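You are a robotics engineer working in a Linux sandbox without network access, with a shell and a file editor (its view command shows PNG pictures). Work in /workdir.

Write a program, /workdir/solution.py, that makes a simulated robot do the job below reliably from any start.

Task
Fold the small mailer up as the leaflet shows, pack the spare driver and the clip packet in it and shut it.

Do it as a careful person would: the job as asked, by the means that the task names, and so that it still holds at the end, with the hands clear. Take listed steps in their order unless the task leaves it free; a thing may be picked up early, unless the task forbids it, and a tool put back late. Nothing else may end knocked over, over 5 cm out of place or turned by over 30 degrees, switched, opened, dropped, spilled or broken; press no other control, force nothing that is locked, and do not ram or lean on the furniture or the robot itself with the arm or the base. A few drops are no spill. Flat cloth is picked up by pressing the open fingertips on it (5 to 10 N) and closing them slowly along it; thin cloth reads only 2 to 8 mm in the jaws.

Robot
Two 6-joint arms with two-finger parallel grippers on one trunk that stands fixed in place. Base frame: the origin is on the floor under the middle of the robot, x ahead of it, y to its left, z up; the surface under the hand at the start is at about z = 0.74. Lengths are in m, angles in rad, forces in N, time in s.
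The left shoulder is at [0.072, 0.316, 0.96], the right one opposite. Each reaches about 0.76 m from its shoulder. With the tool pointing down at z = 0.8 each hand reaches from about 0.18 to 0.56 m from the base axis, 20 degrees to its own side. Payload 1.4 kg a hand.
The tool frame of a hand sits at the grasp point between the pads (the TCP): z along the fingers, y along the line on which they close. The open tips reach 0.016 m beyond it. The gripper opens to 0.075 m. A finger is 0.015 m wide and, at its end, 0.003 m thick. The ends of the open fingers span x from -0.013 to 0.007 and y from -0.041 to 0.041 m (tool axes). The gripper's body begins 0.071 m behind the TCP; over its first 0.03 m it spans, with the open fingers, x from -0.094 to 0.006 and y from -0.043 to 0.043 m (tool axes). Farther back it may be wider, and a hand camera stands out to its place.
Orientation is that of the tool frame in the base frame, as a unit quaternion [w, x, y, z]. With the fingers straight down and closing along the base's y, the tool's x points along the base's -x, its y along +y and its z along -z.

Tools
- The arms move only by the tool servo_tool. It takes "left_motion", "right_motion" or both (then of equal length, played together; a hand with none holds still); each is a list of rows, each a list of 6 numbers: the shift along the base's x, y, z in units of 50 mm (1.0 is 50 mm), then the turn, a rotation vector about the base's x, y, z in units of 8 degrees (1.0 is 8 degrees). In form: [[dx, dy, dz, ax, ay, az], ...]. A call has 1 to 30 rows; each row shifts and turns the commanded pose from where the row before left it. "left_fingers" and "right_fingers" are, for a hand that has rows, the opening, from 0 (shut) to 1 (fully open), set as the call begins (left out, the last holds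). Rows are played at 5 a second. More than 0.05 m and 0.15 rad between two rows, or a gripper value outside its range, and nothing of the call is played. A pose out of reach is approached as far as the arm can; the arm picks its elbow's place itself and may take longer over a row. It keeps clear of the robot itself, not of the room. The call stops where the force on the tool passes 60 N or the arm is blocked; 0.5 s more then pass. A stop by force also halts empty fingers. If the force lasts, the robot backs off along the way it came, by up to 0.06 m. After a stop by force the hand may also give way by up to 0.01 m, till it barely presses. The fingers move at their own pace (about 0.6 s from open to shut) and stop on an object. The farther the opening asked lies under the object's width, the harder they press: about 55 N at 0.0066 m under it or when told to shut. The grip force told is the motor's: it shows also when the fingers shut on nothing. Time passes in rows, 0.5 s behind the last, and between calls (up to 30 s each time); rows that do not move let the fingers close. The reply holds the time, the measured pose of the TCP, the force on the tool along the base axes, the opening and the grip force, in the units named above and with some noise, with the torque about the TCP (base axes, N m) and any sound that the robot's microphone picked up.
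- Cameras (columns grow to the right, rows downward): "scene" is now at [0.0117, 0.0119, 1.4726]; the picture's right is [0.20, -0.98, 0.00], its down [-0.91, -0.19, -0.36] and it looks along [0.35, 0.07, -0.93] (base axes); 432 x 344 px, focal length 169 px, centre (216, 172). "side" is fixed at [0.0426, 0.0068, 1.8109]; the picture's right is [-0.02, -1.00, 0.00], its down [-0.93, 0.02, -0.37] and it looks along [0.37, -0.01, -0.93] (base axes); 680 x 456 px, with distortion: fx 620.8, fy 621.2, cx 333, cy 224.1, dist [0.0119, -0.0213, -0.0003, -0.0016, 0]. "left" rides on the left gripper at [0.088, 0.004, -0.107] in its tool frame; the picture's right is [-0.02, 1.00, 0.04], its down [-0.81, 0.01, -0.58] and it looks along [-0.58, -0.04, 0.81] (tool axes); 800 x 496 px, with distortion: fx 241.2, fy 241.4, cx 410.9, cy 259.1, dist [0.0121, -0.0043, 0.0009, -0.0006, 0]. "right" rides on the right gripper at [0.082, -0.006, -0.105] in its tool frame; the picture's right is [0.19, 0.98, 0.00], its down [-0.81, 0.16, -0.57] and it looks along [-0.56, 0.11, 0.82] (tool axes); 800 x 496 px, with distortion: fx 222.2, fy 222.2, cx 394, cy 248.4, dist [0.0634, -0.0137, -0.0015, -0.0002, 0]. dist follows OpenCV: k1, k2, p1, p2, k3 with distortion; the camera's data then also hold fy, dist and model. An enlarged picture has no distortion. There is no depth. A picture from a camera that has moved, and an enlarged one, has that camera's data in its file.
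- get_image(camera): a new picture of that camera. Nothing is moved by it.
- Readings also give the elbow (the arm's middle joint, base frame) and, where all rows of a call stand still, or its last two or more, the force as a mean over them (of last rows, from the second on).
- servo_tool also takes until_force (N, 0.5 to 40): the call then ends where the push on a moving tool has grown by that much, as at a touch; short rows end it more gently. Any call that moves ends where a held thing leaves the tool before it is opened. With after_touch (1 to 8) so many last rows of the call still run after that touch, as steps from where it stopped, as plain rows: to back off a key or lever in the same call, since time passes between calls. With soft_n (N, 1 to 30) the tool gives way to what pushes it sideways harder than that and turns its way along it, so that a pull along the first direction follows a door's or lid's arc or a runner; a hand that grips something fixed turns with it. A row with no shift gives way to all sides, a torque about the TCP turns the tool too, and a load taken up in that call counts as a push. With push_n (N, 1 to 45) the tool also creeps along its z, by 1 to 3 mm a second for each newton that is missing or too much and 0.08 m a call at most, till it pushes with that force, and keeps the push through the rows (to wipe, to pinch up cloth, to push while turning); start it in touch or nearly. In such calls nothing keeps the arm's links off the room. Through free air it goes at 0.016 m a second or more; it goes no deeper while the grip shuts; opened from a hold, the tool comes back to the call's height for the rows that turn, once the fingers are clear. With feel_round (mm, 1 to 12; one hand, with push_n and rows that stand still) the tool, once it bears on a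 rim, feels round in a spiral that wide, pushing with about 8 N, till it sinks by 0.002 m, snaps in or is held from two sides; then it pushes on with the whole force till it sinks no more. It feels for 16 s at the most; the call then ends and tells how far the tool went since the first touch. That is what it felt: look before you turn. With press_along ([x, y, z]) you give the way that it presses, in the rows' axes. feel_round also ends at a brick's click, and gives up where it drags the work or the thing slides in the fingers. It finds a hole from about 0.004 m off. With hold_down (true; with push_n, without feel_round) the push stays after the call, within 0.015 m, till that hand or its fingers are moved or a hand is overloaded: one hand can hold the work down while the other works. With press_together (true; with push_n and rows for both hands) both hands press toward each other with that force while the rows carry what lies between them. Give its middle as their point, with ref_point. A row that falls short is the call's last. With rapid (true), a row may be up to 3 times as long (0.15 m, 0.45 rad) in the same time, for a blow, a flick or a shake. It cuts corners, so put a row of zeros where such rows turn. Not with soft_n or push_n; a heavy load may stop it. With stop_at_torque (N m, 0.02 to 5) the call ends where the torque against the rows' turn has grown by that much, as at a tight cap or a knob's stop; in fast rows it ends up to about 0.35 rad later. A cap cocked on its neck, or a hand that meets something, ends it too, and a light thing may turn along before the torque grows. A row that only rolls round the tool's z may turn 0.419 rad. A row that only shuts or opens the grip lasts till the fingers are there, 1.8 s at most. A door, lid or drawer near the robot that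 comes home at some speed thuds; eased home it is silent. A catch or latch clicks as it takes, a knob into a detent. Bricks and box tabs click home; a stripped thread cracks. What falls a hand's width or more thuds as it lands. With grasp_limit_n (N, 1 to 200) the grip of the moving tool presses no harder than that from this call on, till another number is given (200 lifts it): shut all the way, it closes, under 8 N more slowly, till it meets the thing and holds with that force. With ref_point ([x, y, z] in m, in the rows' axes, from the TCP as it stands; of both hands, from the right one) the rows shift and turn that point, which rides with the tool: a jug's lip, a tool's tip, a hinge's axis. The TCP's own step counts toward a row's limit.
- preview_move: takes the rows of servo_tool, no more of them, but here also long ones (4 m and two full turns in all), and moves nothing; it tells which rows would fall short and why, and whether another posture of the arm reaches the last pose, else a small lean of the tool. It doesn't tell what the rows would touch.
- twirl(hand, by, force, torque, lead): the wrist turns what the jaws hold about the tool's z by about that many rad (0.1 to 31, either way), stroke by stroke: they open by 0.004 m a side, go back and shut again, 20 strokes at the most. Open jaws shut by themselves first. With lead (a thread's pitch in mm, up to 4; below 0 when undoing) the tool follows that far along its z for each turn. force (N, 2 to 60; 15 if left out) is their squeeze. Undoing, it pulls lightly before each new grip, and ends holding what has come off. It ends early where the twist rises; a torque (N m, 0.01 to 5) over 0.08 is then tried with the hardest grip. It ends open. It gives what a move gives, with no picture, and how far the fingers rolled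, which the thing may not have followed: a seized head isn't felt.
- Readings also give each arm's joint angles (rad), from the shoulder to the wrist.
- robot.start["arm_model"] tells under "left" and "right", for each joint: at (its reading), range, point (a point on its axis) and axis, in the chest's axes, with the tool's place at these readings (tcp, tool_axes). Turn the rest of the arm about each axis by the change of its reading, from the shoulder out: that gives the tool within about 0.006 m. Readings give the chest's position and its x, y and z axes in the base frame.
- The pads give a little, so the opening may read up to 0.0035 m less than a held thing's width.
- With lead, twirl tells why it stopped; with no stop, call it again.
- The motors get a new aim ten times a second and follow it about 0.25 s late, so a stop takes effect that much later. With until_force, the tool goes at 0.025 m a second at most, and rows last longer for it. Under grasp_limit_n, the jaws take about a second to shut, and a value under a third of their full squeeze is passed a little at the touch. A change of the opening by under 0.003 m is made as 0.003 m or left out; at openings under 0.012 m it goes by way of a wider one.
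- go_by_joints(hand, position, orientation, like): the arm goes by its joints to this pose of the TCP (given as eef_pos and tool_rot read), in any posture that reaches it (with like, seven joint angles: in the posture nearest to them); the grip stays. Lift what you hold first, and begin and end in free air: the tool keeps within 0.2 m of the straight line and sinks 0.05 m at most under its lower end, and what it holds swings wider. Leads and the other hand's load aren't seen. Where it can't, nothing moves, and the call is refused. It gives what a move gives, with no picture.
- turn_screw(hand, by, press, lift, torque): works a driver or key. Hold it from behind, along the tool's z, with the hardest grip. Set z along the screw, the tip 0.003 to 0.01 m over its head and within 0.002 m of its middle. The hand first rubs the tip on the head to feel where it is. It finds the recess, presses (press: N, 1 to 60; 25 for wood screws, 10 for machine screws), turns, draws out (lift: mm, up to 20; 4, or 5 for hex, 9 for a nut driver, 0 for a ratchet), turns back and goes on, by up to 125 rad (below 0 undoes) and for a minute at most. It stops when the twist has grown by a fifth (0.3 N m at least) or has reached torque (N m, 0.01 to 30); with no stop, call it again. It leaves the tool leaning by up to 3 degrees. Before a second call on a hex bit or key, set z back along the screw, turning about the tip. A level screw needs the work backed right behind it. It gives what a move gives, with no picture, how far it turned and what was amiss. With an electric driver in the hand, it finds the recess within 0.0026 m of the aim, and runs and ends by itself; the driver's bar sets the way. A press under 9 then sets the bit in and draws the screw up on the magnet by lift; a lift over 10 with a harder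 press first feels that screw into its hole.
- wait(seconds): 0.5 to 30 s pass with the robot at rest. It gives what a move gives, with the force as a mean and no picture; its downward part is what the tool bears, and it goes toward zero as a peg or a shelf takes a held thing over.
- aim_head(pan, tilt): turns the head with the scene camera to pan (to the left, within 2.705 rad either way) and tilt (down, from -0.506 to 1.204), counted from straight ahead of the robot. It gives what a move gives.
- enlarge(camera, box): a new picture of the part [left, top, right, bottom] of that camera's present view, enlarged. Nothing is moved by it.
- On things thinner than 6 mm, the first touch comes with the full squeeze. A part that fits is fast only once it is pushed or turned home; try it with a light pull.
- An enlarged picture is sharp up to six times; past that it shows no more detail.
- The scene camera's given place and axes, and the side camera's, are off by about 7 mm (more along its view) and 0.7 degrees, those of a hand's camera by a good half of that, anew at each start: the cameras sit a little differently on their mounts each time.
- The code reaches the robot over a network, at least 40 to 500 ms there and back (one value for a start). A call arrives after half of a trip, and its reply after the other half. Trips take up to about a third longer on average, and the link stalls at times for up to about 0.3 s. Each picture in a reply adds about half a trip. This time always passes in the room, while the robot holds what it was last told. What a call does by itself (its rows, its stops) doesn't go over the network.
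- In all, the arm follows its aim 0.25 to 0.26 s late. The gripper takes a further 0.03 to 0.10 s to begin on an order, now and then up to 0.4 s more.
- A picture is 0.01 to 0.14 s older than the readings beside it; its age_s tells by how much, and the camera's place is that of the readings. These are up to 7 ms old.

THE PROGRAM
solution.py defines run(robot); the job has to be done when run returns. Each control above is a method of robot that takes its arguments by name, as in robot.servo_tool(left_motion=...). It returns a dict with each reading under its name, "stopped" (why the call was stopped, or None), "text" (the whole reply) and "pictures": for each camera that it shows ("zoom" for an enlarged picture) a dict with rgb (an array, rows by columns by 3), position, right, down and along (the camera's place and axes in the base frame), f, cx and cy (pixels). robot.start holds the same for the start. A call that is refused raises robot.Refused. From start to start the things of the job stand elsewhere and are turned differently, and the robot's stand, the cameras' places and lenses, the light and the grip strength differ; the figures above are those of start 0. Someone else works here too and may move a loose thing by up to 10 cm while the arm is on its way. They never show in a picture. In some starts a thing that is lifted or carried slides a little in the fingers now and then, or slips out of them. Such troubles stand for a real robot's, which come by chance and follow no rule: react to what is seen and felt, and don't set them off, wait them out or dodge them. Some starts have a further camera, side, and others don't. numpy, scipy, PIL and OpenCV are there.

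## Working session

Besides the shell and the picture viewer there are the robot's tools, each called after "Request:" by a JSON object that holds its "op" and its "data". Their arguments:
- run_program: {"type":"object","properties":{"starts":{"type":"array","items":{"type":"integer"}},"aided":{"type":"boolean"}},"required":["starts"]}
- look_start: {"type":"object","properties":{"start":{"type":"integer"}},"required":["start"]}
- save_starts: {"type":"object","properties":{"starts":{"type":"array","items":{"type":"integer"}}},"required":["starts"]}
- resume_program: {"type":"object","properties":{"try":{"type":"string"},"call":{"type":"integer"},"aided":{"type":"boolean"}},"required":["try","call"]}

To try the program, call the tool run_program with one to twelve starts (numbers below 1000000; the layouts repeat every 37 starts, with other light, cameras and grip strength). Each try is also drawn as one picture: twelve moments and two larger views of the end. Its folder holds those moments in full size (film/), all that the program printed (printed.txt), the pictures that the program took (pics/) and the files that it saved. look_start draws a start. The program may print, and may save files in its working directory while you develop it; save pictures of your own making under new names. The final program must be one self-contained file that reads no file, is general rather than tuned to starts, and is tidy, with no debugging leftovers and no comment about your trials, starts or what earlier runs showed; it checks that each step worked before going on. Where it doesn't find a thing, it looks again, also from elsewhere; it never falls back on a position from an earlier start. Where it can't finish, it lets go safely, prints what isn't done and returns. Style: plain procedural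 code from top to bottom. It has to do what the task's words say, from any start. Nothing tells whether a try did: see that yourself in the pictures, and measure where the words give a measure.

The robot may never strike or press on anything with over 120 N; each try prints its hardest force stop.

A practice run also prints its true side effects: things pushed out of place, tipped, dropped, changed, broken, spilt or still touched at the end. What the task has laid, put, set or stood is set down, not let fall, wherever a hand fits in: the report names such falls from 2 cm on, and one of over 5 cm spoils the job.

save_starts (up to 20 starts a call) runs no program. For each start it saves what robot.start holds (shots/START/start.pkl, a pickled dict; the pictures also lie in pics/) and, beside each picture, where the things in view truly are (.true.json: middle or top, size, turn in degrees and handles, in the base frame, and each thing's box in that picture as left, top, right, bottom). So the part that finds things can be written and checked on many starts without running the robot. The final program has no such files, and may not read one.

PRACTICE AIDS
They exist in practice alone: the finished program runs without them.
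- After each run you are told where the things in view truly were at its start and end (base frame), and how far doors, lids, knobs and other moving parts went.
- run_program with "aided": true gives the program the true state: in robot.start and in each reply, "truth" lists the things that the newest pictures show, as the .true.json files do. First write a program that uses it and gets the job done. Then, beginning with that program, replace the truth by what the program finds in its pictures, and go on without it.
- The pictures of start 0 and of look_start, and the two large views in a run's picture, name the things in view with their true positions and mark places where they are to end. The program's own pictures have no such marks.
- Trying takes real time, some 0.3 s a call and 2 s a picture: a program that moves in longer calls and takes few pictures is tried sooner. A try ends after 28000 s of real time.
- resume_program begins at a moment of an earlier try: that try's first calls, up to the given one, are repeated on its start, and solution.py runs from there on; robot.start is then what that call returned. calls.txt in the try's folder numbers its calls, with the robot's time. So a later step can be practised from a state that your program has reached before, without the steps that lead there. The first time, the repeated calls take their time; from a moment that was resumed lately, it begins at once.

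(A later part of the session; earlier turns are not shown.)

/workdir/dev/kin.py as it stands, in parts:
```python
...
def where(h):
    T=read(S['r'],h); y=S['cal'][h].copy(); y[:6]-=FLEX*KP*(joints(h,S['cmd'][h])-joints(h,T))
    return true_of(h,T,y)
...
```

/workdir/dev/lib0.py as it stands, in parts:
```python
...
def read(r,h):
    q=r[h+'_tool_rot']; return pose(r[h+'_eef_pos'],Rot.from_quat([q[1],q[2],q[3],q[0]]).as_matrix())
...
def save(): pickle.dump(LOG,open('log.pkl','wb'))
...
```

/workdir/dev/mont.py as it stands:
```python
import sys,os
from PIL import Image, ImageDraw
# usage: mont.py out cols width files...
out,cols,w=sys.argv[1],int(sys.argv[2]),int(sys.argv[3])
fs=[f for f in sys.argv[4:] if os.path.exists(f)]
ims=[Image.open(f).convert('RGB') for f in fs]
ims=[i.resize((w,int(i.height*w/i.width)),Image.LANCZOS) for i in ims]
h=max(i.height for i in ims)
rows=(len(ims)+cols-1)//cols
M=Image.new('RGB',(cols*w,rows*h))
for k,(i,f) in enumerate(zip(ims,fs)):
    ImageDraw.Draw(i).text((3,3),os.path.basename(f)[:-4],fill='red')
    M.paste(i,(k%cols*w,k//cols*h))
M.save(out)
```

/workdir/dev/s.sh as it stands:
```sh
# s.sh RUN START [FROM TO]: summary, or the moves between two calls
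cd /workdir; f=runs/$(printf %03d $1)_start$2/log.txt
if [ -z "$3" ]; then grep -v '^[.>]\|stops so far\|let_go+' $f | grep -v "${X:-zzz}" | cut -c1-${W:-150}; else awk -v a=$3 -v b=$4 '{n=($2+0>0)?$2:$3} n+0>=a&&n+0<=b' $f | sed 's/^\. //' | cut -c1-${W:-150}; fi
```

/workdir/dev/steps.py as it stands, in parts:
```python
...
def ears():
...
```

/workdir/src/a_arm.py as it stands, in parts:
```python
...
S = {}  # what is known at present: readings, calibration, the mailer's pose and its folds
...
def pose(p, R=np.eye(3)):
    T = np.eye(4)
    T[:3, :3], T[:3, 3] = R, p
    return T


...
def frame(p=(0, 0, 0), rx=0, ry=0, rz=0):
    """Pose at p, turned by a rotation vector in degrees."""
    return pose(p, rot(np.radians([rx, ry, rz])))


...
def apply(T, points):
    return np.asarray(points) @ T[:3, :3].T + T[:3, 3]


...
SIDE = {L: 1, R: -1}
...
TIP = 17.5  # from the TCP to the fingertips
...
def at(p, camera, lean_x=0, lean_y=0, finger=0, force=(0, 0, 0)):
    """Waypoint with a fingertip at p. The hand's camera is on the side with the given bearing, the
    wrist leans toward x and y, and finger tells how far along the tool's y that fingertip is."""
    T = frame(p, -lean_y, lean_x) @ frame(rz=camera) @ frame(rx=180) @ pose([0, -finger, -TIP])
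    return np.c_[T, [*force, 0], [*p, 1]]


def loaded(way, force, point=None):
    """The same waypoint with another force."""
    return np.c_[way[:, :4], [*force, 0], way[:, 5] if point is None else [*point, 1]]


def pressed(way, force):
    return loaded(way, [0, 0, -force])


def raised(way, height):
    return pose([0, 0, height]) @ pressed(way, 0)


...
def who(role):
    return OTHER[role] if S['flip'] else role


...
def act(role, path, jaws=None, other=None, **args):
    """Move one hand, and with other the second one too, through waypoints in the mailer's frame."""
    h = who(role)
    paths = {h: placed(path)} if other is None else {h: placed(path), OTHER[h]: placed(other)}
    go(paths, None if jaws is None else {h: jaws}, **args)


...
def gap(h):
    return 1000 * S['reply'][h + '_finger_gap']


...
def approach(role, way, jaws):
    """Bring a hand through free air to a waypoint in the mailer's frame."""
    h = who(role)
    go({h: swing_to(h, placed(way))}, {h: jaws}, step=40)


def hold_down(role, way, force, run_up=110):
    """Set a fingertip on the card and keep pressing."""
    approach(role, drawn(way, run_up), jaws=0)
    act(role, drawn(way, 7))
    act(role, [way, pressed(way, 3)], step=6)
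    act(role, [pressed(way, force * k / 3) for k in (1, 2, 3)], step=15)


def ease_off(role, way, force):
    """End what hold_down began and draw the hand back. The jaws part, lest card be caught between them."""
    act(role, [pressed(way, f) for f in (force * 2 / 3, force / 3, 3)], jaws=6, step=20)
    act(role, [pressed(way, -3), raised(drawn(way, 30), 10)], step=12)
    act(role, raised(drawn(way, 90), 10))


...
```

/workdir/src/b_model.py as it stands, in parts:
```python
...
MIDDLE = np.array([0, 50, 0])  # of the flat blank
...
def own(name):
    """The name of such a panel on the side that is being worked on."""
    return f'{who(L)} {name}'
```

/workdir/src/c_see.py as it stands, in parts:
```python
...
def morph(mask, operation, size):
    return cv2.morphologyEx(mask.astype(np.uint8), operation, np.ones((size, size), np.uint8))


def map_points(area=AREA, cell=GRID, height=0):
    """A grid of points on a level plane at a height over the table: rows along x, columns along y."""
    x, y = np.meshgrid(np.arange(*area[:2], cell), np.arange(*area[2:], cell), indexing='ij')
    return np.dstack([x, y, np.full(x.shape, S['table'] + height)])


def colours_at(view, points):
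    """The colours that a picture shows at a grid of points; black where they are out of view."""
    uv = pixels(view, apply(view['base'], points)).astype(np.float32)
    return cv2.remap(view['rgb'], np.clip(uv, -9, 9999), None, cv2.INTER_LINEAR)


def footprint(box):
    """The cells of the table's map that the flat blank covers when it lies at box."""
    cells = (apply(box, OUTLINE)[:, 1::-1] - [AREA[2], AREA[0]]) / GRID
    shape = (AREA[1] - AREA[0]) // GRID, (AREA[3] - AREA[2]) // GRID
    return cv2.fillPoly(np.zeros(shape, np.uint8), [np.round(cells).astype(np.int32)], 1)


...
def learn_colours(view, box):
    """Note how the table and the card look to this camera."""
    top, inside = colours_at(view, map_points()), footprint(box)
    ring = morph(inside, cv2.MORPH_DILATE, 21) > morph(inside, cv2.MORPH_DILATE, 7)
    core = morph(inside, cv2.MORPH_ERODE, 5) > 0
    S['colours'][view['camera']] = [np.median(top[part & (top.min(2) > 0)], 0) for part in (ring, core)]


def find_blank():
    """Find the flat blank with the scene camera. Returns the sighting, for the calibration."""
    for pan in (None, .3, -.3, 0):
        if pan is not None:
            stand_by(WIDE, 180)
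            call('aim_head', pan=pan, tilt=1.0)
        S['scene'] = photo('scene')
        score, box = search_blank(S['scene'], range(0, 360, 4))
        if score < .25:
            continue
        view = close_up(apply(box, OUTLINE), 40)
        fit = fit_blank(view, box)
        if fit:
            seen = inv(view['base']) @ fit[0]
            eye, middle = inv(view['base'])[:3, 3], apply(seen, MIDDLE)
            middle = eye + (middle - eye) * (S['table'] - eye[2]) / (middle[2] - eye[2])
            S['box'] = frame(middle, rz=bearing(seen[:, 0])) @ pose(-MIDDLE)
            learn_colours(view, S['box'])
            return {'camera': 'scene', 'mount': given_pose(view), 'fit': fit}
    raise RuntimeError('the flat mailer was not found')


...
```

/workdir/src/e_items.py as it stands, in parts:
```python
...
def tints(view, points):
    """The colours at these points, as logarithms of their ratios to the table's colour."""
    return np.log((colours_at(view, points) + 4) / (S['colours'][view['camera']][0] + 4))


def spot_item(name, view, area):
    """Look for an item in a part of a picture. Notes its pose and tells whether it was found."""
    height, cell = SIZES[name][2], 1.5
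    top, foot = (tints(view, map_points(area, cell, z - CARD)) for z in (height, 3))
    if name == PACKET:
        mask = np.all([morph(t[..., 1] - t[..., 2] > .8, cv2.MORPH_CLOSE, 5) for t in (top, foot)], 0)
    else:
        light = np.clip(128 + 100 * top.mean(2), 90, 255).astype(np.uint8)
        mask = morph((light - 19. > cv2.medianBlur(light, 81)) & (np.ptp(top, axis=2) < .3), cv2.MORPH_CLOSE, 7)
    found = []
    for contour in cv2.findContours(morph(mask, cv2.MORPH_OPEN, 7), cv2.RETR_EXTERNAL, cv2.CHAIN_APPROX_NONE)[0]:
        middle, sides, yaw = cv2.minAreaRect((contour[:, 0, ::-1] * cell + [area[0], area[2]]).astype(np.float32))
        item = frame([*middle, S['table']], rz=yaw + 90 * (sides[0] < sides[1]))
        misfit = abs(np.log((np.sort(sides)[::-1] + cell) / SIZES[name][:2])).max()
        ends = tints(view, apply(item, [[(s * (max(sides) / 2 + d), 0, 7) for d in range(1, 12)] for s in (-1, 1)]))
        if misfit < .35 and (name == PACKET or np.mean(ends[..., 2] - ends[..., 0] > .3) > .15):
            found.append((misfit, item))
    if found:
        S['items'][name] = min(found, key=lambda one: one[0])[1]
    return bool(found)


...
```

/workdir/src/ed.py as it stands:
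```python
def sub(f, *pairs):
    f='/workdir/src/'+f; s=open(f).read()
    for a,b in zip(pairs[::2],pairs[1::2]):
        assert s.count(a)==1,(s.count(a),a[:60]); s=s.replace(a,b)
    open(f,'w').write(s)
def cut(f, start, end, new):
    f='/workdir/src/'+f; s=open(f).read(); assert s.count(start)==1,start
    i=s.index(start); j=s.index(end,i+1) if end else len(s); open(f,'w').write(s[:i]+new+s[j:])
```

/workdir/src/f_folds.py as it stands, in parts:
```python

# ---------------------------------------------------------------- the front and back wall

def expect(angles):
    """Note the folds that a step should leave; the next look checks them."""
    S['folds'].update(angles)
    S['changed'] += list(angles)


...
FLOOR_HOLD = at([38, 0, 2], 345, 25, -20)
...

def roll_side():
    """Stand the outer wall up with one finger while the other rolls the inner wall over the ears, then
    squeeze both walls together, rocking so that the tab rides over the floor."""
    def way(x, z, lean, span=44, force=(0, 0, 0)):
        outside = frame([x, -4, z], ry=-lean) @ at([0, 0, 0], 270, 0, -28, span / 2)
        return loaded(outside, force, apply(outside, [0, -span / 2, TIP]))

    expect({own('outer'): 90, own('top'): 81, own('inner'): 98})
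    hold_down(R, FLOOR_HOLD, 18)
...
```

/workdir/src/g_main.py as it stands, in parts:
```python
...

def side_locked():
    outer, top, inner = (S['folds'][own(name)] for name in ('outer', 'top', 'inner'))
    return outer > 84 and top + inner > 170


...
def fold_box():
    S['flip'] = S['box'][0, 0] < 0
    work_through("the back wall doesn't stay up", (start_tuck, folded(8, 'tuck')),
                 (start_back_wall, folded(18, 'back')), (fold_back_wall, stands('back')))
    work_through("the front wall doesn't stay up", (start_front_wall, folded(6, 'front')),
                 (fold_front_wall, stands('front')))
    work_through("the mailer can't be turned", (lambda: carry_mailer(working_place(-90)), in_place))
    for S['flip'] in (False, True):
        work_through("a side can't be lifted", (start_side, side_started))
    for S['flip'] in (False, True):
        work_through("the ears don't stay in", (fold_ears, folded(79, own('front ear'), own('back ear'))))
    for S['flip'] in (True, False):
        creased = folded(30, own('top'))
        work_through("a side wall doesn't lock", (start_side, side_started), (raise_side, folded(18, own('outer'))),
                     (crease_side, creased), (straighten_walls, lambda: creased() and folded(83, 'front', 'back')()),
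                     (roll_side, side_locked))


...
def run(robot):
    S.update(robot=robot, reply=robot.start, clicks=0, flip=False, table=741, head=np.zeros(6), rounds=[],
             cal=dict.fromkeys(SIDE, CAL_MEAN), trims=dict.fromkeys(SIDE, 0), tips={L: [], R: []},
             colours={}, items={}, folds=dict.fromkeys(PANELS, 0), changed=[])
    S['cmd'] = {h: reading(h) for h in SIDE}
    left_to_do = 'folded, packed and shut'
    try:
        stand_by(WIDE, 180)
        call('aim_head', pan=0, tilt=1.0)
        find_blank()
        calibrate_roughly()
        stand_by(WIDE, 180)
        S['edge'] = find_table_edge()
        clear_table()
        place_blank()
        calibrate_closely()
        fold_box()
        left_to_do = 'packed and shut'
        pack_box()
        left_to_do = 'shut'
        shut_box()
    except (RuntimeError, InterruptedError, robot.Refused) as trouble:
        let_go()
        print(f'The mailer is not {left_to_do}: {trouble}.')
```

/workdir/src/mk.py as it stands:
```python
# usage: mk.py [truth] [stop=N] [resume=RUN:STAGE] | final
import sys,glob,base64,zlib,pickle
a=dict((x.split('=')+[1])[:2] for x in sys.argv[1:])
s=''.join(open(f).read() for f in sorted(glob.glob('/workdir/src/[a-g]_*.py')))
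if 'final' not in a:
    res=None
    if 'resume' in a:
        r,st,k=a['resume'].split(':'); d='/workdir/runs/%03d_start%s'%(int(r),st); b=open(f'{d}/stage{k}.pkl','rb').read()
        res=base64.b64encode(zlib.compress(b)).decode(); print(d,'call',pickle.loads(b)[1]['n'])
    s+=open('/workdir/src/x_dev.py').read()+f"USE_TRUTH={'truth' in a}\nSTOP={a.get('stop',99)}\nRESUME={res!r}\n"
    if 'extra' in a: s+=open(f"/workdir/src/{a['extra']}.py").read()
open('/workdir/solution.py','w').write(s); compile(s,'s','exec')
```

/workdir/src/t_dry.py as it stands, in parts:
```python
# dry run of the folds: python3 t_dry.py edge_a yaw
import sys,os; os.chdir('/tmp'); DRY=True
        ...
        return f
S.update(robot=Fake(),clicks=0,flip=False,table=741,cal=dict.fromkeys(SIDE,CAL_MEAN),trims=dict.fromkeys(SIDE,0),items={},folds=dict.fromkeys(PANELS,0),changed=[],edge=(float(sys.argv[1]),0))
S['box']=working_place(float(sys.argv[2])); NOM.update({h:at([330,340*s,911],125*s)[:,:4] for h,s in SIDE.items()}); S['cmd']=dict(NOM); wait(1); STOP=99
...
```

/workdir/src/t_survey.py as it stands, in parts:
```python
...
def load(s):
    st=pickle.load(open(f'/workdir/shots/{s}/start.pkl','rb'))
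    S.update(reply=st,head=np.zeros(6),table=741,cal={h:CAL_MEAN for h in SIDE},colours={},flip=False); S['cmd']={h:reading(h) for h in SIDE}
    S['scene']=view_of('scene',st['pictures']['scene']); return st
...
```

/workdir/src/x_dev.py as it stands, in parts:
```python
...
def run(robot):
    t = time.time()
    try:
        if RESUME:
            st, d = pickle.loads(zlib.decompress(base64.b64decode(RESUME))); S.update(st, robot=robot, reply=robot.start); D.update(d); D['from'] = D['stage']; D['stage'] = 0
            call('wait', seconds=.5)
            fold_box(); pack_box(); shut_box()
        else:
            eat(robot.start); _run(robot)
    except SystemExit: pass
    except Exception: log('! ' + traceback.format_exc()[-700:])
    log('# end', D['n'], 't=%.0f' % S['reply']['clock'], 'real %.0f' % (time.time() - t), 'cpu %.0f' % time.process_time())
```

Request:
{"op": "resume_program", "data": {"try": "072_start25", "call": 288, "aided": true}}

```text
start 25: the program ran to its end; ended at 902 s after 205 calls; force stops 0; side effects: none; picture: runs/073_start25/film.png
truly, at the start (base frame, m): small mailer middle [0.531, 0.122, 0.733], turned 17.0 degrees; spare driver middle [0.545, -0.057, 0.742], turned -150.0 degrees; small mailer inside top [0.53, 0.126, 0.735], turned 17.0 degrees; clip packet middle [0.412, 0.477, 0.74], turned -145.0 degrees; small mailer tuck flap middle [0.461, 0.346, 0.733], turned to -0.0 degrees (shut 90.0, open 0.0); small mailer left lid wing middle [0.39, 0.245, 0.733], turned to 0.0 degrees (shut 90.0, open 0.0)
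truly, at the end (base frame, m): small mailer middle [0.457, 0.0, 0.733], turned -91.0 degrees; spare driver middle [0.518, -0.364, 0.742], turned -150.0 degrees; small mailer inside top [0.461, 0.0, 0.735], turned -91.0 degrees; clip packet middle [0.412, 0.477, 0.74], turned -145.0 degrees; small mailer right lid wing middle [0.506, -0.1, 0.842], turned to 0.9 degrees (shut 90.0, open 0.0); small mailer left lid wing middle [0.511, 0.097, 0.842], turned to -1.0 degrees (shut 90.0, open 0.0); small mailer tuck flap middle [0.502, -0.001, 0.916], turned to 16.1 degrees (shut 90.0, open 0.0); small mailer right wall top middle [0.455, -0.086, 0.793], turned to 70.1 degrees (shut 90.0, open 0.0); small mailer left wall top middle [0.459, 0.085, 0.793], turned to 69.9 degrees (shut 90.0, open 0.0); small mailer right outer wall middle [0.454, -0.089, 0.763], turned to 89.6 degrees (shut 90.0, open 0.0); small mailer right inner wall middle [0.455, -0.08, 0.766], turned to 105.3 degrees (shut 90.0, open 0.0); small mailer right front ear middle [0.424, -0.085, 0.762], turned to 89.4 degrees (shut 90.0, open 0.0); small mailer right back ear middle [0.483, -0.086, 0.761], turned to 89.5 degrees (shut 90.0, open 0.0); small mailer left outer wall middle [0.459, 0.088, 0.763], turned to 89.8 degrees (shut 90.0, open 0.0); small mailer left inner wall middle [0.459, 0.081, 0.766], turned to 108.3 degrees (shut 90.0, open 0.0); small mailer left front ear middle [0.428, 0.086, 0.762], turned to 89.5 degrees (shut 90.0, open 0.0)
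truly, parts that move: small mailer tuck flap turns from 90 (shut) to 0 (open) degrees: -0 at the start, -0.1 to 41.3 on the way, 16.1 at the end; small mailer left lid wing turns from 90 (shut) to 0 (open) degrees: 0 at the start, -8.1 to 0.3 on the way, -1 at the end; small mailer lid turns from 90 (shut) to 0 (open) degrees: -0 at the start, -4.2 to 9.4 on the way, -0.8 at the end; small mailer left back ear turns from 90 (shut) to 0 (open) degrees: 0 at the start, -69.1 to 150.1 on the way, 89.5 at the end; small mailer back wall turns from 90 (shut) to 0 (open) degrees: -0 at the start, -0 to 159.6 on the way, 90.6 at the end; small mailer right lid wing turns from 90 (shut) to 0 (open) degrees: 0 at the start, -0.1 to 11.5 on the way, 0.9 at the end; small mailer left outer wall turns from 90 (shut) to 0 (open) degrees: -0 at the start, -0.8 to 90.4 on the way, 89.8 at the end; small mailer left wall top turns from 90 (shut) to 0 (open) degrees: -0 at the start, -0 to 98.6 on the way, 69.9 at the end
```

```bash
cd /workdir && W=150 bash dev/s.sh 73 25
```

```text
# stage 6 call 289 t=500
= 311 fold_ears moved(0 0 -0) Lfe=89 Lbe=88
# stage 7 call 311 t=552
= 333 fold_ears moved(-0 0 0) back=73 Rfe=91 Rbe=76
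= 350 fold_ears moved(-0 0 -0) Rbe=92
# stage 8 call 350 t=640
= 367 raise_side moved(0 0 0) Router=36
= 380 crease_side moved(-0 -0 0) Router=28 Rtop=48 Rinner=15
= 395 straighten_walls moved(-0 0 -0) back=91
= 422 roll_side moved(0 0 -0) Router=90 Rtop=70 Rinner=108
# stage 9 call 422 t=777
= 439 raise_side moved(0 0 -0) Louter=37
= 452 crease_side moved(-0 0 0) Louter=27 Ltop=49 Linner=15
= 479 roll_side moved(-0 0 -0) Louter=90 Ltop=70 Linner=108
# stage 10 call 479 t=888
! Traceback (most recent call last):
  File "solution.py", line 1628, in run
    fold_box(); pack_box(); shut_box()
                ~~~~~~~~^^
  File "solution.py", line 1618, in g
    log('# stage', D['stage'], 'call', D['n'], 't=%.0f' % S['reply']['clock']); f(*a)
                                                                                ~^^^^
  File "solution.py", line 1465, in pack_box
    find_item(name)
    ~~~~~~~~~^^^^^^
  File "solution.py", line 809, in find_item
    raise RuntimeError(f'the {name} was not found')
RuntimeError: the spare driver was not found

# end 493 t=901 real 575 cpu 4
```

```bash
cd /workdir && W=150 bash dev/s.sh 73 25 401 419; W=150 bash dev/s.sh 73 25 461 476 | grep -v ease_off; ls runs/073_start25/pics/*zoom.png | tail -4 | head -1 | xargs -I{} python3 dev/mont.py v/a.png 1 600 {}
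```

```text
401 roll_side+10 r(89 -6 74)e(1 -2 0)F(1 1 -1)g43.9 Router=72 Rtop=55 Rinner=20
402 roll_side+12 r(48 -7 56)e(0 -3 1)F(0 -0 2)g43.9 Router=90 Rtop=75 Rinner=27
403 roll_side+14 r(46 -8 12)e(-0 -4 -0)F(1 -0 2)g44.2 Rtop=99 Rinner=44
404 roll_side+16 r(58 -8 7)e(1 -4 -0)F(1 -1 0)g31.7 Rbe=89 Rinner=59
405 roll_side+17 r(63 -8 7)e(-0 -4 -1)F(3 -1 -0)g25.7 Rtop=89 Rinner=73
406 roll_side+22 r(74 -7 9)e(4 -3 -3)F(-2 1 -0)g13.9 Rtop=71 Rinner=104
407 roll_side+22 r(80 -8 8)e(-0 -4 -1)F(2 -2 1)g9.8 Rinner=109
408 roll_side+22 r(81 -7 9)e(0 -3 -1)F(-9 4 1)g9.8 box(0 -0 -0 1) Rtop=69 Rinner=111
409 roll_side+22 r(81 -8 8)e(1 -4 -1)F(1 -2 0)g8.4 Rtop=71 Rinner=109
410 roll_side+23 r(78 -8 9)e(-2 -4 0)F(4 -1 10)g8.6
411 roll_side+24 r(84 -11 5)e(4 -7 -6)F(-1 1 -2)g55.2 Rtop=69
412 roll_side+25 r(80 -27 87)e(0 -3 -4)F(1 -1 -1)g55.2
413 ease_off+2 l(-43 5 6)e(-5 5 4)F(-1 -2 2)g6.0
414 ease_off+3 l(-51 -6 36)e(-1 3 -1)F(0 1 -2)g6.0
415 ease_off+4 l(-76 -26 87)e(-1 4 -1)F(-1 0 -1)g6.0
416 roll_side+28 r(86 -4 93)e(2 -1 1)F(1 -1 0)g0.0
417 roll_side+29 r(83 -6 62)e(-1 -3 -0)F(-0 -0 14)g0.0
418 roll_side+30 r(86 -5 98)e(2 -2 -4)F(-2 3 -1)g0.0
419 stand_by+3 l(-340 -137 169)e(-1 2 -1)F(-0 -0 0)g74.9 r(342 -117 167)e(1 -2 -3)F(0 -0 -0)g74.9
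461 roll_side+16 l(-58 -5 7)e(-1 -1 -1)F(-1 -1 1)g31.2 Linner=59
462 roll_side+17 l(-64 -5 7)e(0 -1 -2)F(-2 -0 -1)g25.2 Ltop=87 Linner=75
463 roll_side+22 l(-74 -5 8)e(-3 -1 -4)F(1 -1 -2)g13.0 Ltop=70 Linner=106
464 roll_side+22 l(-79 -6 7)e(1 -2 -2)F(-1 -1 1)g10.1 Linner=109
465 roll_side+22 l(-80 -4 8)e(-0 -0 -2)F(8 5 1)g9.6 box(-0 -0 0 1) Linner=111
466 roll_side+22 l(-81 -5 7)e(-0 -1 -2)F(-0 -1 -0)g8.4 Linner=109
467 roll_side+23 l(-80 -5 8)e(0 -1 -0)F(-4 -3 9)g8.4
468 roll_side+24 l(-85 -7 4)e(-5 -3 -7)F(1 2 -2)g55.0
469 roll_side+25 l(-81 -23 90)e(-1 1 -2)F(-0 1 -0)g55.0
473 roll_side+28 l(-87 -1 92)e(-3 2 0)F(0 1 -1)g0.0
474 roll_side+29 l(-88 -2 62)e(-4 1 -0)F(-0 -0 15)g0.0 Rinner=106
475 roll_side+30 l(-87 -3 98)e(-3 -0 -4)F(2 4 -2)g0.0
476 stand_by+3 l(-341 -140 168)e(-3 -0 -2)F(0 1 -0)g74.9 r(340 -117 168)e(-1 -2 -2)F(1 3 0)g74.9
```

View /workdir/v/a.png

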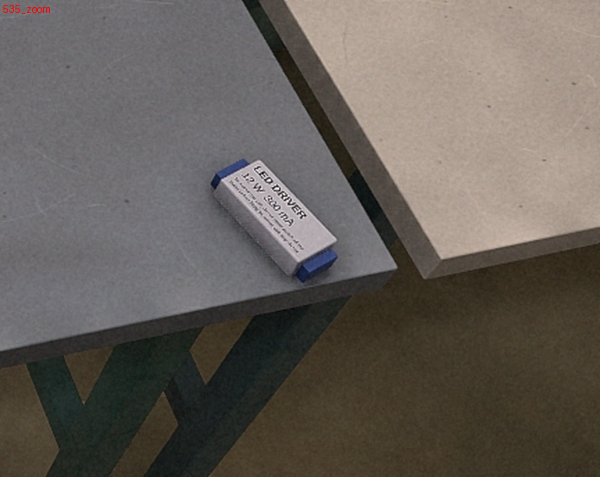

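```bash
cd /workdir && awk '/^def roll/,/^def grip/' dev/steps.py | cut -c1-200 | sed -n 8,34p; ls runs/063_start14/*.txt; grep -v "^STATE" runs/063_start14/log.txt | cut -c1-170 | sed -n 12,22p
```

```text
    act(L,[f(-89,40,50,F=(2,0,0)),f(-89,40,30,F=(2,0,0)),f(-89,38,22,F=(1.5,0,-2))],step=.008); show(L)
    act(L,[f(-89,30,16,F=(1.5,0,-2)),f(-89,24,12,F=(1.5,0,-3)),f(-89.5,7,7,F=(1,0,-3))],step=.008); show(L); S['at']={}
    act(L,f(-89.5,7,1,32,F=(.5,0,-1)),jaws=32,rest=1)
    act(L,f(-89.8,9,-1,26),jaws=0,grasp_limit_n=30,rest=3); show(L)
    for l in (9,0,8,0,7,0):
        g=S['r'][who(L)+'_finger_gap']*1000
        if g<9.3 and l: break
        act(L,f(-89.8,9,l,max(g-6,9.6)),astep=.05,rest=1,jaws=0,grasp_limit_n=30 if g>15 else 50); show(L)
    act(L,f(-89.8,9,-2,9.6,F=(2,0,-10)),rest=1); show(L)
    act(L,f(-90,10,6,10),jaws=55,grasp_limit_n=200,rest=2); show(L)
    act(L,pose([0,-.02,0],np.eye(3))@f(-90,90,10,10)[0])
def seat():
    T=at([-84,-3,62],200,-10,-25)
    act(L,up(T,30),jaws=0); act(L,[up(T,6),T,(T,[0,0,-6]),(T,[0,0,-14])],step=.008,rest=2); show(L)
    act(L,[(T,[0,0,-4]),up(T,10),up(T,40)],step=.015); show(L)
def slide(T,d): return T@pose([0,0,-d/1000],np.eye(3))
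GRIP=at([-52,51.5,105],0,-55,0)
def grip():
runs/063_start14/calls.txt
runs/063_start14/log.txt
runs/063_start14/printed.txt
ARMS 299 0 3 cmd 0 -1
301 l [-61.2  -2.8  12.8] F[-4.9  0.4  4.4] g8.6 box [23.  1.] -0.8 1 innerL=106.8 topL=73.5
302 l [-29.4   3.7  18. ] F[-3.1 -1.9  4. ] g8.6 box [55.  5.] -2.1 3 
303 l [-82.6  -3.9   9.6] F[ 1.8  1.8 -1.2] g55.0 box [26.  3.] -5.1  innerL=102.7 topL=76.4 outerL=89.7
moved [25.5  2.5] -5.0
TEXT 306 heard: click
306 l [-85.9  -6.9  60.7] F[ 0.1  0.4 13.8] g0.0 box [-0.  0.] 0.0  innerL=98.8 topL=80.4
307 l [-85.9  -3.8 100.6] F[-0.8 -0.8 -1.3] g0.0 box [0. 0.] 0.0  
MARK seat 308 STATE={'A': {'fearL': 89.4, 'innerL': 98.8, 'topL': 80.4, 'outerL': 89.6, 'front': 89.0, 'bearL': 89.4, 'back': 88.9, 'fearR': 89.4, 'wingL': -1.3, 'tuck': 
```

```bash
cd /workdir && for r in 059 060 061 062 063; do echo == $r; grep -v "STATE\|ARMS\|moved" runs/${r}_start14/log.txt | grep "g[89]\.\|g1[0-4]\.\|click\|g55" | sed 's/  */ /g' | cut -c1-130 | head -14; done
```

```text
== 059
251 r [84.6 0.6 15.7] F[-4.4 3.6 3.2] g10.1 box [-0. 0.] 0.1 fearR=89.5 outerR=89.9 bearR=89.5 topR=68.4 innerR=111.4
252 r [85.1 -0.8 15.8] F[ 3.6 -1. 1.6] g9.5 box [-0. 0.] 0.1 topR=76.0 innerR=104.3
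253 r [85. 0.5 15.2] F[-4.6 3.2 0.7] g9.5 box [-0. 0.] 0.1 outerR=89.8 topR=72.4 innerR=107.7
254 r [85.4 -0.8 15.1] F[ 3.4 -1.1 1.5] g9.5 box [-0. 0.] 0.3 outerR=90.4 topR=78.6 innerR=101.8
255 r [85.3 1. 15. ] F[-2.7 3.1 1.1] g9.5 box [-0. 0.] 0.3 outerR=89.8 topR=74.5 innerR=105.7
256 r [85. -0.4 14. ] F[ 1.6 -1.4 1.8] g8.8 box [-0. 0.] 0.3 topR=77.8 innerR=102.6
== 060
TEXT 268 heard: click
295 l [-83.4 -4.5 10.1] F[5.2 3.4 2.5] g11.5 box [ 0. -1.] 0.0 1 innerL=108.9 topL=69.3 outerL=89.8
296 l [-83.8 -6. 9.3] F[-1.6 -0.9 -0.5] g9.7 box [ 0. -1.] -0.0 
297 l [-85.1 -6.2 10.4] F[ 1.3 1.9 -1. ] g55.2 box [ 0. -0.] -0.0 
== 061
== 062
296 l [-83.9 -3.6 11.8] F[5.3 4.4 1.5] g12.2 box [-0. 0.] -0.0 innerL=107.6 topL=69.8 outerL=89.7
297 l [-83.7 -5.2 11.1] F[-4.2 -2.8 0.1] g10.3 box [-0. 0.] -0.0 innerL=108.4
298 l [-85. -4.1 13. ] F[7.1 2.6 1.2] g9.7 box [-0. -1.] -0.1 1 innerL=112.1 topL=67.8 back=88.6
299 l [-85.3 -5.4 11.1] F[-2.4 -2.9 1.2] g8.6 box [-1. -0.] 0.1 innerL=108.3 topL=71.9
300 l [-85.1 -5.4 11.3] F[-1.1 -1.3 1.2] g9.0 box [-1. -0.] 0.1 
301 l [-83.8 -3.1 13.6] F[-0.5 -1.2 20.3] g9.2 box [-1. -0.] 0.1 innerL=104.0 topL=76.3
== 063
296 l [-83.8 -4. 10.8] F[4. 3.9 2.8] g11.5 box [-0. -0.] 0.2 innerL=109.0 topL=69.2 outerL=89.8
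297 l [-84.9 -5.6 9.9] F[-0.3 -0.8 -1.2] g8.4 box [-0. -0.] 0.1 topL=71.7 back=88.8
301 l [-61.2 -2.8 12.8] F[-4.9 0.4 4.4] g8.6 box [23. 1.] -0.8 1 innerL=106.8 topL=73.5
302 l [-29.4 3.7 18. ] F[-3.1 -1.9 4. ] g8.6 box [55. 5.] -2.1 3 
303 l [-82.6 -3.9 9.6] F[ 1.8 1.8 -1.2] g55.0 box [26. 3.] -5.1 innerL=102.7 topL=76.4 outerL=89.7
TEXT 306 heard: click
```

```bash
cd /workdir && cat > /tmp/e.py <<'EOF'
exec(open('/workdir/src/ed.py').read())
cut('f_folds.py','def roll_side','# -----------','''def astride_side(x, z, lean, span=44, force=(0, 0, 0)):
    """Waypoint with the outer fingertip at x and z, and the force at the inner one."""
    way = frame([x, -4, z], ry=-lean) @ at([0, 0, 0], 270, 0, -28, span / 2)
    return loaded(way, force, apply(way, [0, -span / 2, TIP]))


def roll_side():
    """Stand the outer wall up with one finger while the other rolls the inner wall over the ears."""
    way = astride_side
    hold_down(R, FLOOR_HOLD, 18)
    approach(L, way(-200, 100, 40), jaws=44)
    act(L, [way(-175, 20, 66), way(-135, 12, 68), way(-124, 21, 66, force=(.5, 0, .5)),
            way(-110, 35, 60, force=(1, 0, 0))], step=12)
    act(L, [way(-89, 40, 50, force=(2, 0, 0)), way(-89, 40, 30, force=(2, 0, 0)),
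            way(-89, 38, 22, force=(1.5, 0, -2))], step=8)
    act(L, [way(-89, 30, 16, force=(1.5, 0, -2)), way(-89, 24, 12, force=(1.5, 0, -3)),
            way(-89.5, 7, 7, force=(1, 0, -3))], step=8)
    lock_side()


def regrip_side():
    hold_down(R, FLOOR_HOLD, 18)
    approach(L, pose([0, -20, 0]) @ astride_side(-98, 90, 6, 32), jaws=32)
    act(L, astride_side(-98, 10, 3, 32), step=15)
    lock_side()


def lock_side():
    """Squeeze the rolled wall, rocking so that its tab rides over the floor, then push the tab into its slot."""
    way, clicks = astride_side, S['clicks']
    expect({own('outer'): 90, own('top'): 81, own('inner'): 98})
    act(L, way(-89.5, 7, 1, 32, (.5, 0, -1)), jaws=32, still=1)
    act(L, way(-89.8, 11, -1, 26), jaws=0, grip=30, still=3)
    for lean in (9, 0, 8, 0, 7, 0):
        span = gap(who(L))
        if span < 9.3 and lean:
            break
        act(L, way(-89.8, 11, lean, max(span - 6, 9.6)), jaws=0, grip=30 if span > 15 else 50, turn_step=3, still=1)
    for lean, grip, force in ((-7, 50, 20), (-7, 25, 24), (-4, 12, 24), (0, 12, 2)):
        act(L, way(-89.8, 9, lean, 9.6, (0, 0, -force)), jaws=0, grip=grip, step=20, turn_step=4, still=2)
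    act(L, way(-90, 10, 6, 10), jaws=55, grip=200, still=2)
    act(L, pose([0, -20, 0]) @ way(-90, 90, 10, 10))
    ease_off(R, FLOOR_HOLD, 18)
    ridge = at([-83, -3, 62], 200, -10, -25)
    act(L, raised(ridge, 30), jaws=0)
    act(L, [raised(ridge, 6), ridge, pressed(ridge, 6), pressed(ridge, 14 + 4 * S['try'])], step=8, still=2)
    act(L, [pressed(ridge, 4), raised(ridge, 10), raised(ridge, 40)], step=15)
    if S['clicks'] > clicks:
        S['locked'].add(who(L))


''')
sub('g_main.py','def side_locked():','def side_rolled():',"outer > 84 and top + inner > 170","outer > 80 and outer + top + inner > 255",
"(roll_side, side_locked))","(roll_side, side_rolled), (regrip_side, lambda: side_rolled() and who(L) in S['locked']))",'changed=[])','changed=[], locked=set())')
sub('t_dry.py','changed=[],','changed=[],locked={L,R},')
sub('x_dev.py',"S.update(st, robot=robot, reply=robot.start);","S.update({'locked': set(), **st}, robot=robot, reply=robot.start);")
sub('e_items.py','''        light = np.clip(128 + 100 * top.mean(2), 90, 255).astype(np.uint8)
        mask = morph((light - 19. > cv2.medianBlur(light, 81)) & (np.ptp(top, axis=2) < .3), cv2.MORPH_CLOSE, 7)''',
'''        light, grey = np.clip(128 + 100 * top.mean(2), 0, 255), np.ptp(top, axis=2) < .3
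        ground = np.where(grey & (light > 80), light, np.median(np.r_[128, light[grey & (light > 80)]]))
        mask = morph(grey & (light - 19 > cv2.medianBlur(ground.astype(np.uint8), 81)), cv2.MORPH_CLOSE, 7)''')
EOF
python3 /tmp/e.py; cat > src/t_pics.py <<'EOF'
# helpers: attach pictures to recorded views
import glob,pickle,os,time,sys,json
from PIL import Image
for f in sorted(glob.glob('/workdir/src/[a-g]_*.py')): exec(open(f).read())
np.set_printoptions(precision=1,suppress=True,linewidth=200)
_IX={}
def attach(d,v):
    if d not in _IX:
        if not os.path.exists(d+'/ix.pkl'): pickle.dump({int(np.array(Image.open(f).convert('RGB')).sum(dtype=np.int64)):f for f in glob.glob(d+'/pics/*.png')},open(d+'/ix.pkl','wb'))
        _IX[d]=pickle.load(open(d+'/ix.pkl','rb'))
    f=_IX[d].get(v['sum'])
    return f and dict(v,rgb=np.array(Image.open(f).convert('RGB'),np.float32),file=f)
EOF
cat > src/t_spot.py <<'EOF'
exec(open('/workdir/src/t_pics.py').read()); n=ok=0
for f in sorted(glob.glob('/workdir/runs/%s*/spots.pkl'%(sys.argv[1] if len(sys.argv)>1 else ''))):
    d=os.path.dirname(f)
    for r in pickle.load(open(f,'rb')):
        v=attach(d,r['view']); t=r['truth']; a=r['area']
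        if not v or not t: continue
        S.update(r['S'],items={}); c=1000*np.array(t['centre']); inside=a[0]+50<c[0]<a[1]-50 and a[2]+50<c[1]<a[3]-50
        got=spot_item(r['name'],v,a); e=got and norm(S['items'][r['name']][:2,3]-c[:2]); n+=inside; ok+=got
        if (inside and not got and a[3]-a[2]<1000) or e>18: print(v['file'][14:],r['name'],e)
print(n,ok)
EOF
python3 src/t_spot.py; python3 src/mk.py truth resume=73:25:8
```

```text
100 97
/workdir/runs/073_start25 call 350
```

Request:
{"op": "resume_program", "data": {"try": "073_start25", "call": 350, "aided": true}}

```text
start 25: the program ran to its end; ended at 1020 s after 218 calls; force stops 0; side effects: none; picture: runs/074_start25/film.png
truly, at the start (base frame, m): small mailer middle [0.531, 0.122, 0.733], turned 17.0 degrees; spare driver middle [0.545, -0.057, 0.742], turned -150.0 degrees; small mailer inside top [0.53, 0.126, 0.735], turned 17.0 degrees; clip packet middle [0.412, 0.477, 0.74], turned -145.0 degrees; small mailer tuck flap middle [0.461, 0.346, 0.733], turned to -0.0 degrees (shut 90.0, open 0.0); small mailer left lid wing middle [0.39, 0.245, 0.733], turned to 0.0 degrees (shut 90.0, open 0.0)
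truly, at the end (base frame, m): small mailer middle [0.457, 0.001, 0.733], turned -91.0 degrees; spare driver middle [0.518, -0.364, 0.742], turned -150.0 degrees; small mailer inside top [0.461, 0.001, 0.735], turned -91.0 degrees; clip packet middle [0.412, 0.477, 0.74], turned -145.0 degrees
truly, parts that move: small mailer tuck flap turns from 90 (shut) to 0 (open) degrees: -0 at the start, -0 to 16.6 on the way, 16.1 at the end; small mailer left lid wing turns from 90 (shut) to 0 (open) degrees: 0 at the start, -8.1 to 0.2 on the way, -1 at the end; small mailer right inner wall turns from 90 (shut) to 0 (open) degrees: 18.8 at the start, 4.9 to 109.8 on the way, 98.8 at the end; small mailer left inner wall turns from 90 (shut) to 0 (open) degrees: 18.1 at the start, 6.9 to 108.7 on the way, 98.8 at the end; small mailer right front ear turns from 90 (shut) to 0 (open) degrees: -28.3 at the start, -28.3 to 155.3 on the way, 89.4 at the end; small mailer right wall top turns from 90 (shut) to 0 (open) degrees: 1.3 at the start, 1.3 to 98.6 on the way, 80.4 at the end; small mailer left front ear turns from 90 (shut) to 0 (open) degrees: -29.9 at the start, -29.9 to 153 on the way, 89.4 at the end; small mailer left wall top turns from 90 (shut) to 0 (open) degrees: 1.3 at the start, 1.2 to 98.7 on the way, 80.4 at the end
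```

```bash
cd /workdir && W=150 bash dev/s.sh 74 25; grep "lock_side+1[15]\|lock_side+17" runs/074_start25/log.txt | cut -c1-120 | head -12
```

```text
# stage 8 call 351 t=642
= 368 raise_side moved(-0 0 0) Router=36
= 381 crease_side moved(-1 -0 0) Router=28 Rtop=47 Rinner=15
= 396 straighten_walls moved(-0 0 0) back=91
! TEXT 419 lock_side+18 heard: click
= 424 roll_side moved(-0 -0 -0) Router=90 Rtop=80 Rinner=99
# stage 9 call 424 t=781
= 441 raise_side moved(0 -0 0) Louter=36
= 454 crease_side moved(1 1 0) Louter=28 Ltop=48 Linner=15
! TEXT 477 lock_side+18 heard: click
= 482 roll_side moved(-1 -0 0) Louter=90 Ltop=80 Linner=99
# stage 10 call 482 t=895
- item 484 spare driver scene (515 -367 29) err(-3 -3 -1 0)
! CUT 486 <lambda> the spare driver has been moved
= 496 <lambda> moved(-0 0 0)
- item 498 spare driver scene (514 -367 29) err(-4 -3 -1 0)
! CUT 500 <lambda> the spare driver has been moved
= 510 <lambda> moved(-0 0 0)
- item 512 spare driver scene (514 -367 29) err(-4 -3 -1 0)
! CUT 514 <lambda> the spare driver has been moved
= 524 <lambda> moved(-0 0 0)
- item 526 spare driver scene (514 -367 29) err(-4 -3 -1 0)
! CUT 528 <lambda> the spare driver has been moved
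= 538 <lambda> moved(-0 0 0)
- item 540 spare driver scene (514 -367 29) err(-4 -3 -1 0)
! CUT 542 <lambda> the spare driver has been moved
= 552 <lambda> moved(-0 0 0)
- item 554 spare driver scene (514 -367 29) err(-4 -3 -1 0)
! CUT 556 <lambda> the spare driver has been moved
= 566 <lambda> moved(-0 0 0)
- item 568 spare driver scene (514 -367 29) err(-4 -3 -1 0)
! Traceback (most recent call last):
  File "solution.py", line 1647, in run
    fold_box(); pack_box(); shut_box()
                ~~~~~~~~^^
  File "solution.py", line 1637, in g
    log('# stage', D['stage'], 'call', D['n'], 't=%.0f' % S['reply']['clock']); f(*a)
                                                                                ~^^^^
  File "solution.py", line 1492, in pack_box
    raise RuntimeError(f"the {name} can't be packed")
RuntimeError: the spare driver can't be packed

# end 568 t=1020 real 475 cpu 4
. 418 lock_side+17 r(85 -4 93)e(2 -1 1)F(-0 -0 -0)g0.0
. 476 lock_side+17 l(-85 -2 95)e(-2 1 3)F(2 -0 1)g0.0
```

```bash
cd /workdir && grep "lock_side+1[0-3]" runs/074_start25/log.txt | cut -c7-120 | head -20; cat > /tmp/a.py <<'EOF'
exec(open('/workdir/src/t_pics.py').read()); d='/workdir/runs/074_start25'
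r=pickle.load(open(d+'/spots.pkl','rb'))[1]; v=attach(d,r['view']); S.update(r['S'])
top=tints(v,map_points(r['area'],1.5,16.5)); print(v['file'],S['colours'])
Image.fromarray(np.hstack([cv2.resize(v['rgb'],(345,214)),np.clip(128+100*top,0,255),np.dstack([np.clip(np.ptp(top,axis=2)*400,0,255)]*3)]).astype(np.uint8)).save('/workdir/v/a.png')
EOF
python3 /tmp/a.py
```

```text
lock_side+10 r(74 -8 9)e(4 -4 -5)F(-5 5 -3)g13.2 Rbe=90 Rtop=70 Rinner=106
lock_side+10 r(80 -9 7)e(0 -5 -4)F(-1 0 -0)g8.6 Rinner=110
lock_side+12 r(77 -8 9)e(-3 -4 1)F(5 -2 21)g9.1 Rtop=74 Rinner=106
lock_side+12 r(77 -9 7)e(-3 -5 -1)F(4 -1 25)g9.6
lock_side+12 r(78 -8 4)e(-3 -4 -4)F(-1 2 21)g9.8 Rtop=77 Rinner=103
lock_side+12 r(82 -7 4)e(2 -3 -5)F(-1 0 0)g9.1
lock_side+13 r(83 -8 9)e(3 -4 -2)F(-1 1 -1)g55.0 Rinner=102
lock_side+10 l(-73 -6 7)e(-3 -2 -7)F(2 3 -2)g14.4 Ltop=71 Linner=103
lock_side+10 l(-81 -8 6)e(-0 -4 -5)F(0 -0 -3)g8.4 Linner=109
lock_side+12 l(-81 -5 10)e(-1 -1 2)F(-8 -5 23)g9.4 Ltop=75 Linner=105
lock_side+12 l(-82 -7 9)e(-2 -3 1)F(-4 -2 26)g9.6
lock_side+12 l(-82 -7 6)e(-2 -3 -2)F(-0 0 24)g10.1 Ltop=77 Linner=103
lock_side+12 l(-82 -7 3)e(-2 -3 -6)F(1 1 0)g9.1
lock_side+13 l(-81 -7 9)e(-1 -3 -2)F(1 2 -1)g54.7
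/workdir/runs/074_start25/pics/542_right.png {'scene': [array([102. , 101.6, 106.1], dtype=float32), array([131.9,  99.7,  78.4], dtype=float32)], 'left': [array([54.1, 54.1, 52.5], dtype=float32), array([169.2, 137.2,  97.1], dtype=float32)], 'right': [array([41.8, 38.4, 33.5], dtype=float32), array([158. , 130.1,  96.9], dtype=float32)]}
```

View /workdir/v/a.png

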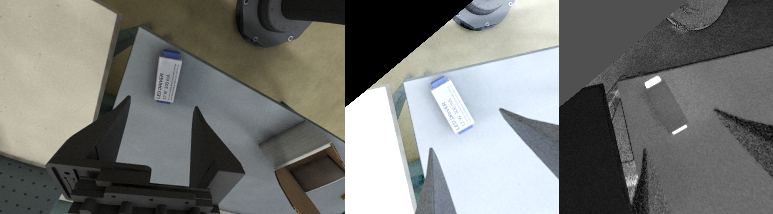

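```bash
cd /workdir && cat > /tmp/e.py <<'EOF'
exec(open('/workdir/src/ed.py').read())
cut('c_see.py','    top, inside = colours_at(view, map_points()), footprint(box)','def find_blank','''    points, inside = map_points(), footprint(box)
    top = colours_at(view, points)
    card = np.median(top[(morph(inside, cv2.MORPH_ERODE, 5) > 0) & (top[..., 0] > 1.1 * top[..., 2])], 0)
    ring = morph(inside, cv2.MORPH_DILATE, 25) > morph(inside, cv2.MORPH_DILATE, 7)
    ring &= (points[..., 0] > apply(box, MIDDLE)[0] - 30) & (top.mean(2) > .5 * card.mean())
    S['colours'][view['camera']] = np.median(top[ring], 0), card


''')
EOF
python3 /tmp/e.py; cat > src/fixcol.py <<'EOF'
_pb = pack_box
def pack_box():
    for h in SIDE: S['colours'][h][0] = S['colours'][h][1] * S['colours']['scene'][0] / S['colours']['scene'][1]
    _pb()
EOF
python3 src/mk.py truth resume=74:25:10 extra=fixcol
```

```text
/workdir/runs/074_start25 call 482
```

Request:
{"op": "resume_program", "data": {"try": "074_start25", "call": 482, "aided": true}}

```text
start 25: the program ran to its end; ended at 1156 s after 128 calls; force stops 0; side effects: none; picture: runs/075_start25/film.png
truly, at the start (base frame, m): small mailer middle [0.531, 0.122, 0.733], turned 17.0 degrees; spare driver middle [0.545, -0.057, 0.742], turned -150.0 degrees; small mailer inside top [0.53, 0.126, 0.735], turned 17.0 degrees; clip packet middle [0.412, 0.477, 0.74], turned -145.0 degrees; small mailer tuck flap middle [0.461, 0.346, 0.733], turned to -0.0 degrees (shut 90.0, open 0.0); small mailer left lid wing middle [0.39, 0.245, 0.733], turned to 0.0 degrees (shut 90.0, open 0.0)
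truly, at the end (base frame, m): small mailer middle [0.459, 0.005, 0.733], turned -89.0 degrees; spare driver middle [0.479, 0.007, 0.745], turned -88.0 degrees; small mailer inside top [0.463, 0.005, 0.735], turned -89.0 degrees; clip packet middle [0.441, -0.013, 0.752], turned 92.0 degrees; small mailer left wall top middle [0.457, 0.09, 0.792], turned to 82.5 degrees (shut 90.0, open 0.0); small mailer left front ear middle [0.428, 0.09, 0.761], turned to 89.4 degrees (shut 90.0, open 0.0); small mailer right wall top middle [0.46, -0.08, 0.792], turned to 80.5 degrees (shut 90.0, open 0.0); small mailer right front ear middle [0.431, -0.081, 0.761], turned to 89.4 degrees (shut 90.0, open 0.0); small mailer left outer wall middle [0.457, 0.093, 0.763], turned to 89.6 degrees (shut 90.0, open 0.0); small mailer left inner wall middle [0.458, 0.086, 0.764], turned to 96.7 degrees (shut 90.0, open 0.0); small mailer right outer wall middle [0.46, -0.084, 0.763], turned to 89.6 degrees (shut 90.0, open 0.0); small mailer left lid wing middle [0.459, 0.077, 0.769], turned to 103.3 degrees (shut 90.0, open 0.0); small mailer right inner wall middle [0.46, -0.076, 0.764], turned to 98.7 degrees (shut 90.0, open 0.0); small mailer left back ear middle [0.486, 0.09, 0.76], turned to 89.5 degrees (shut 90.0, open 0.0); small mailer right lid wing middle [0.461, -0.067, 0.769], turned to 103.2 degrees (shut 90.0, open 0.0); small mailer right back ear middle [0.488, -0.08, 0.76], turned to 89.5 degrees (shut 90.0, open 0.0)
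truly, parts that move: small mailer tuck flap turns from 90 (shut) to 0 (open) degrees: -0 at the start, -0 to 162.3 on the way, 95.4 at the end; small mailer left lid wing turns from 90 (shut) to 0 (open) degrees: 0 at the start, -1 to 172 on the way, 103.3 at the end; small mailer right inner wall turns from 90 (shut) to 0 (open) degrees: 18.8 at the start, 4.9 to 109.8 on the way, 98.7 at the end; small mailer left inner wall turns from 90 (shut) to 0 (open) degrees: 18.1 at the start, 6.9 to 108.7 on the way, 96.7 at the end; small mailer right wall top turns from 90 (shut) to 0 (open) degrees: 1.3 at the start, 1.3 to 98.6 on the way, 80.5 at the end; small mailer left wall top turns from 90 (shut) to 0 (open) degrees: 1.2 at the start, 1.2 to 98.7 on the way, 82.5 at the end; small mailer right front ear turns from 90 (shut) to 0 (open) degrees: 90.7 at the start, 89.4 to 90.7 on the way, 89.4 at the end; small mailer right outer wall turns from 90 (shut) to 0 (open) degrees: -0 at the start, -0 to 90.4 on the way, 89.6 at the end
```

```bash
cd /workdir && X='^  ' W=150 bash dev/s.sh 75 25
```

```text
# stage 10 call 483 t=897
- item 485 spare driver scene (515 -367 29) err(-3 -3 -1 0)
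- item 487 spare driver right (515 -365 30) err(-3 -1 -0 0)
= 501 <lambda> moved(1 -1 -1)
- item 503 spare driver scene (482 -2 90) err(3 -4 1 0)
- item 505 clip packet scene (417 471 34) err(5 -6 -1 0)
- item 507 clip packet left (419 472 34) err(7 -5 -1 0)
= 521 <lambda> moved(0 0 0) tuck=20
- item 523 clip packet scene (456 -22 90) err(12 -5 1 30)
# stage 11 call 523 t=966
= 541 fold_tuck moved(-1 -0 1) tuck=30
= 559 fold_tuck moved(-2 1 0) tuck=96
# stage 12 call 559 t=1050
= 593 fold_wings moved(-2 2 0) lid=24 Lwing=104 Rwing=104
# stage 13 call 593 t=1124
! TEXT 598 shut_lid+14 stopped in row 2 (left hand): the held thing left the tool; the commanded pose is now the measured one
= 610 shut_lid moved(-0 -1 -0) lid=91
# end 610 t=1155 real 440 cpu 3
```

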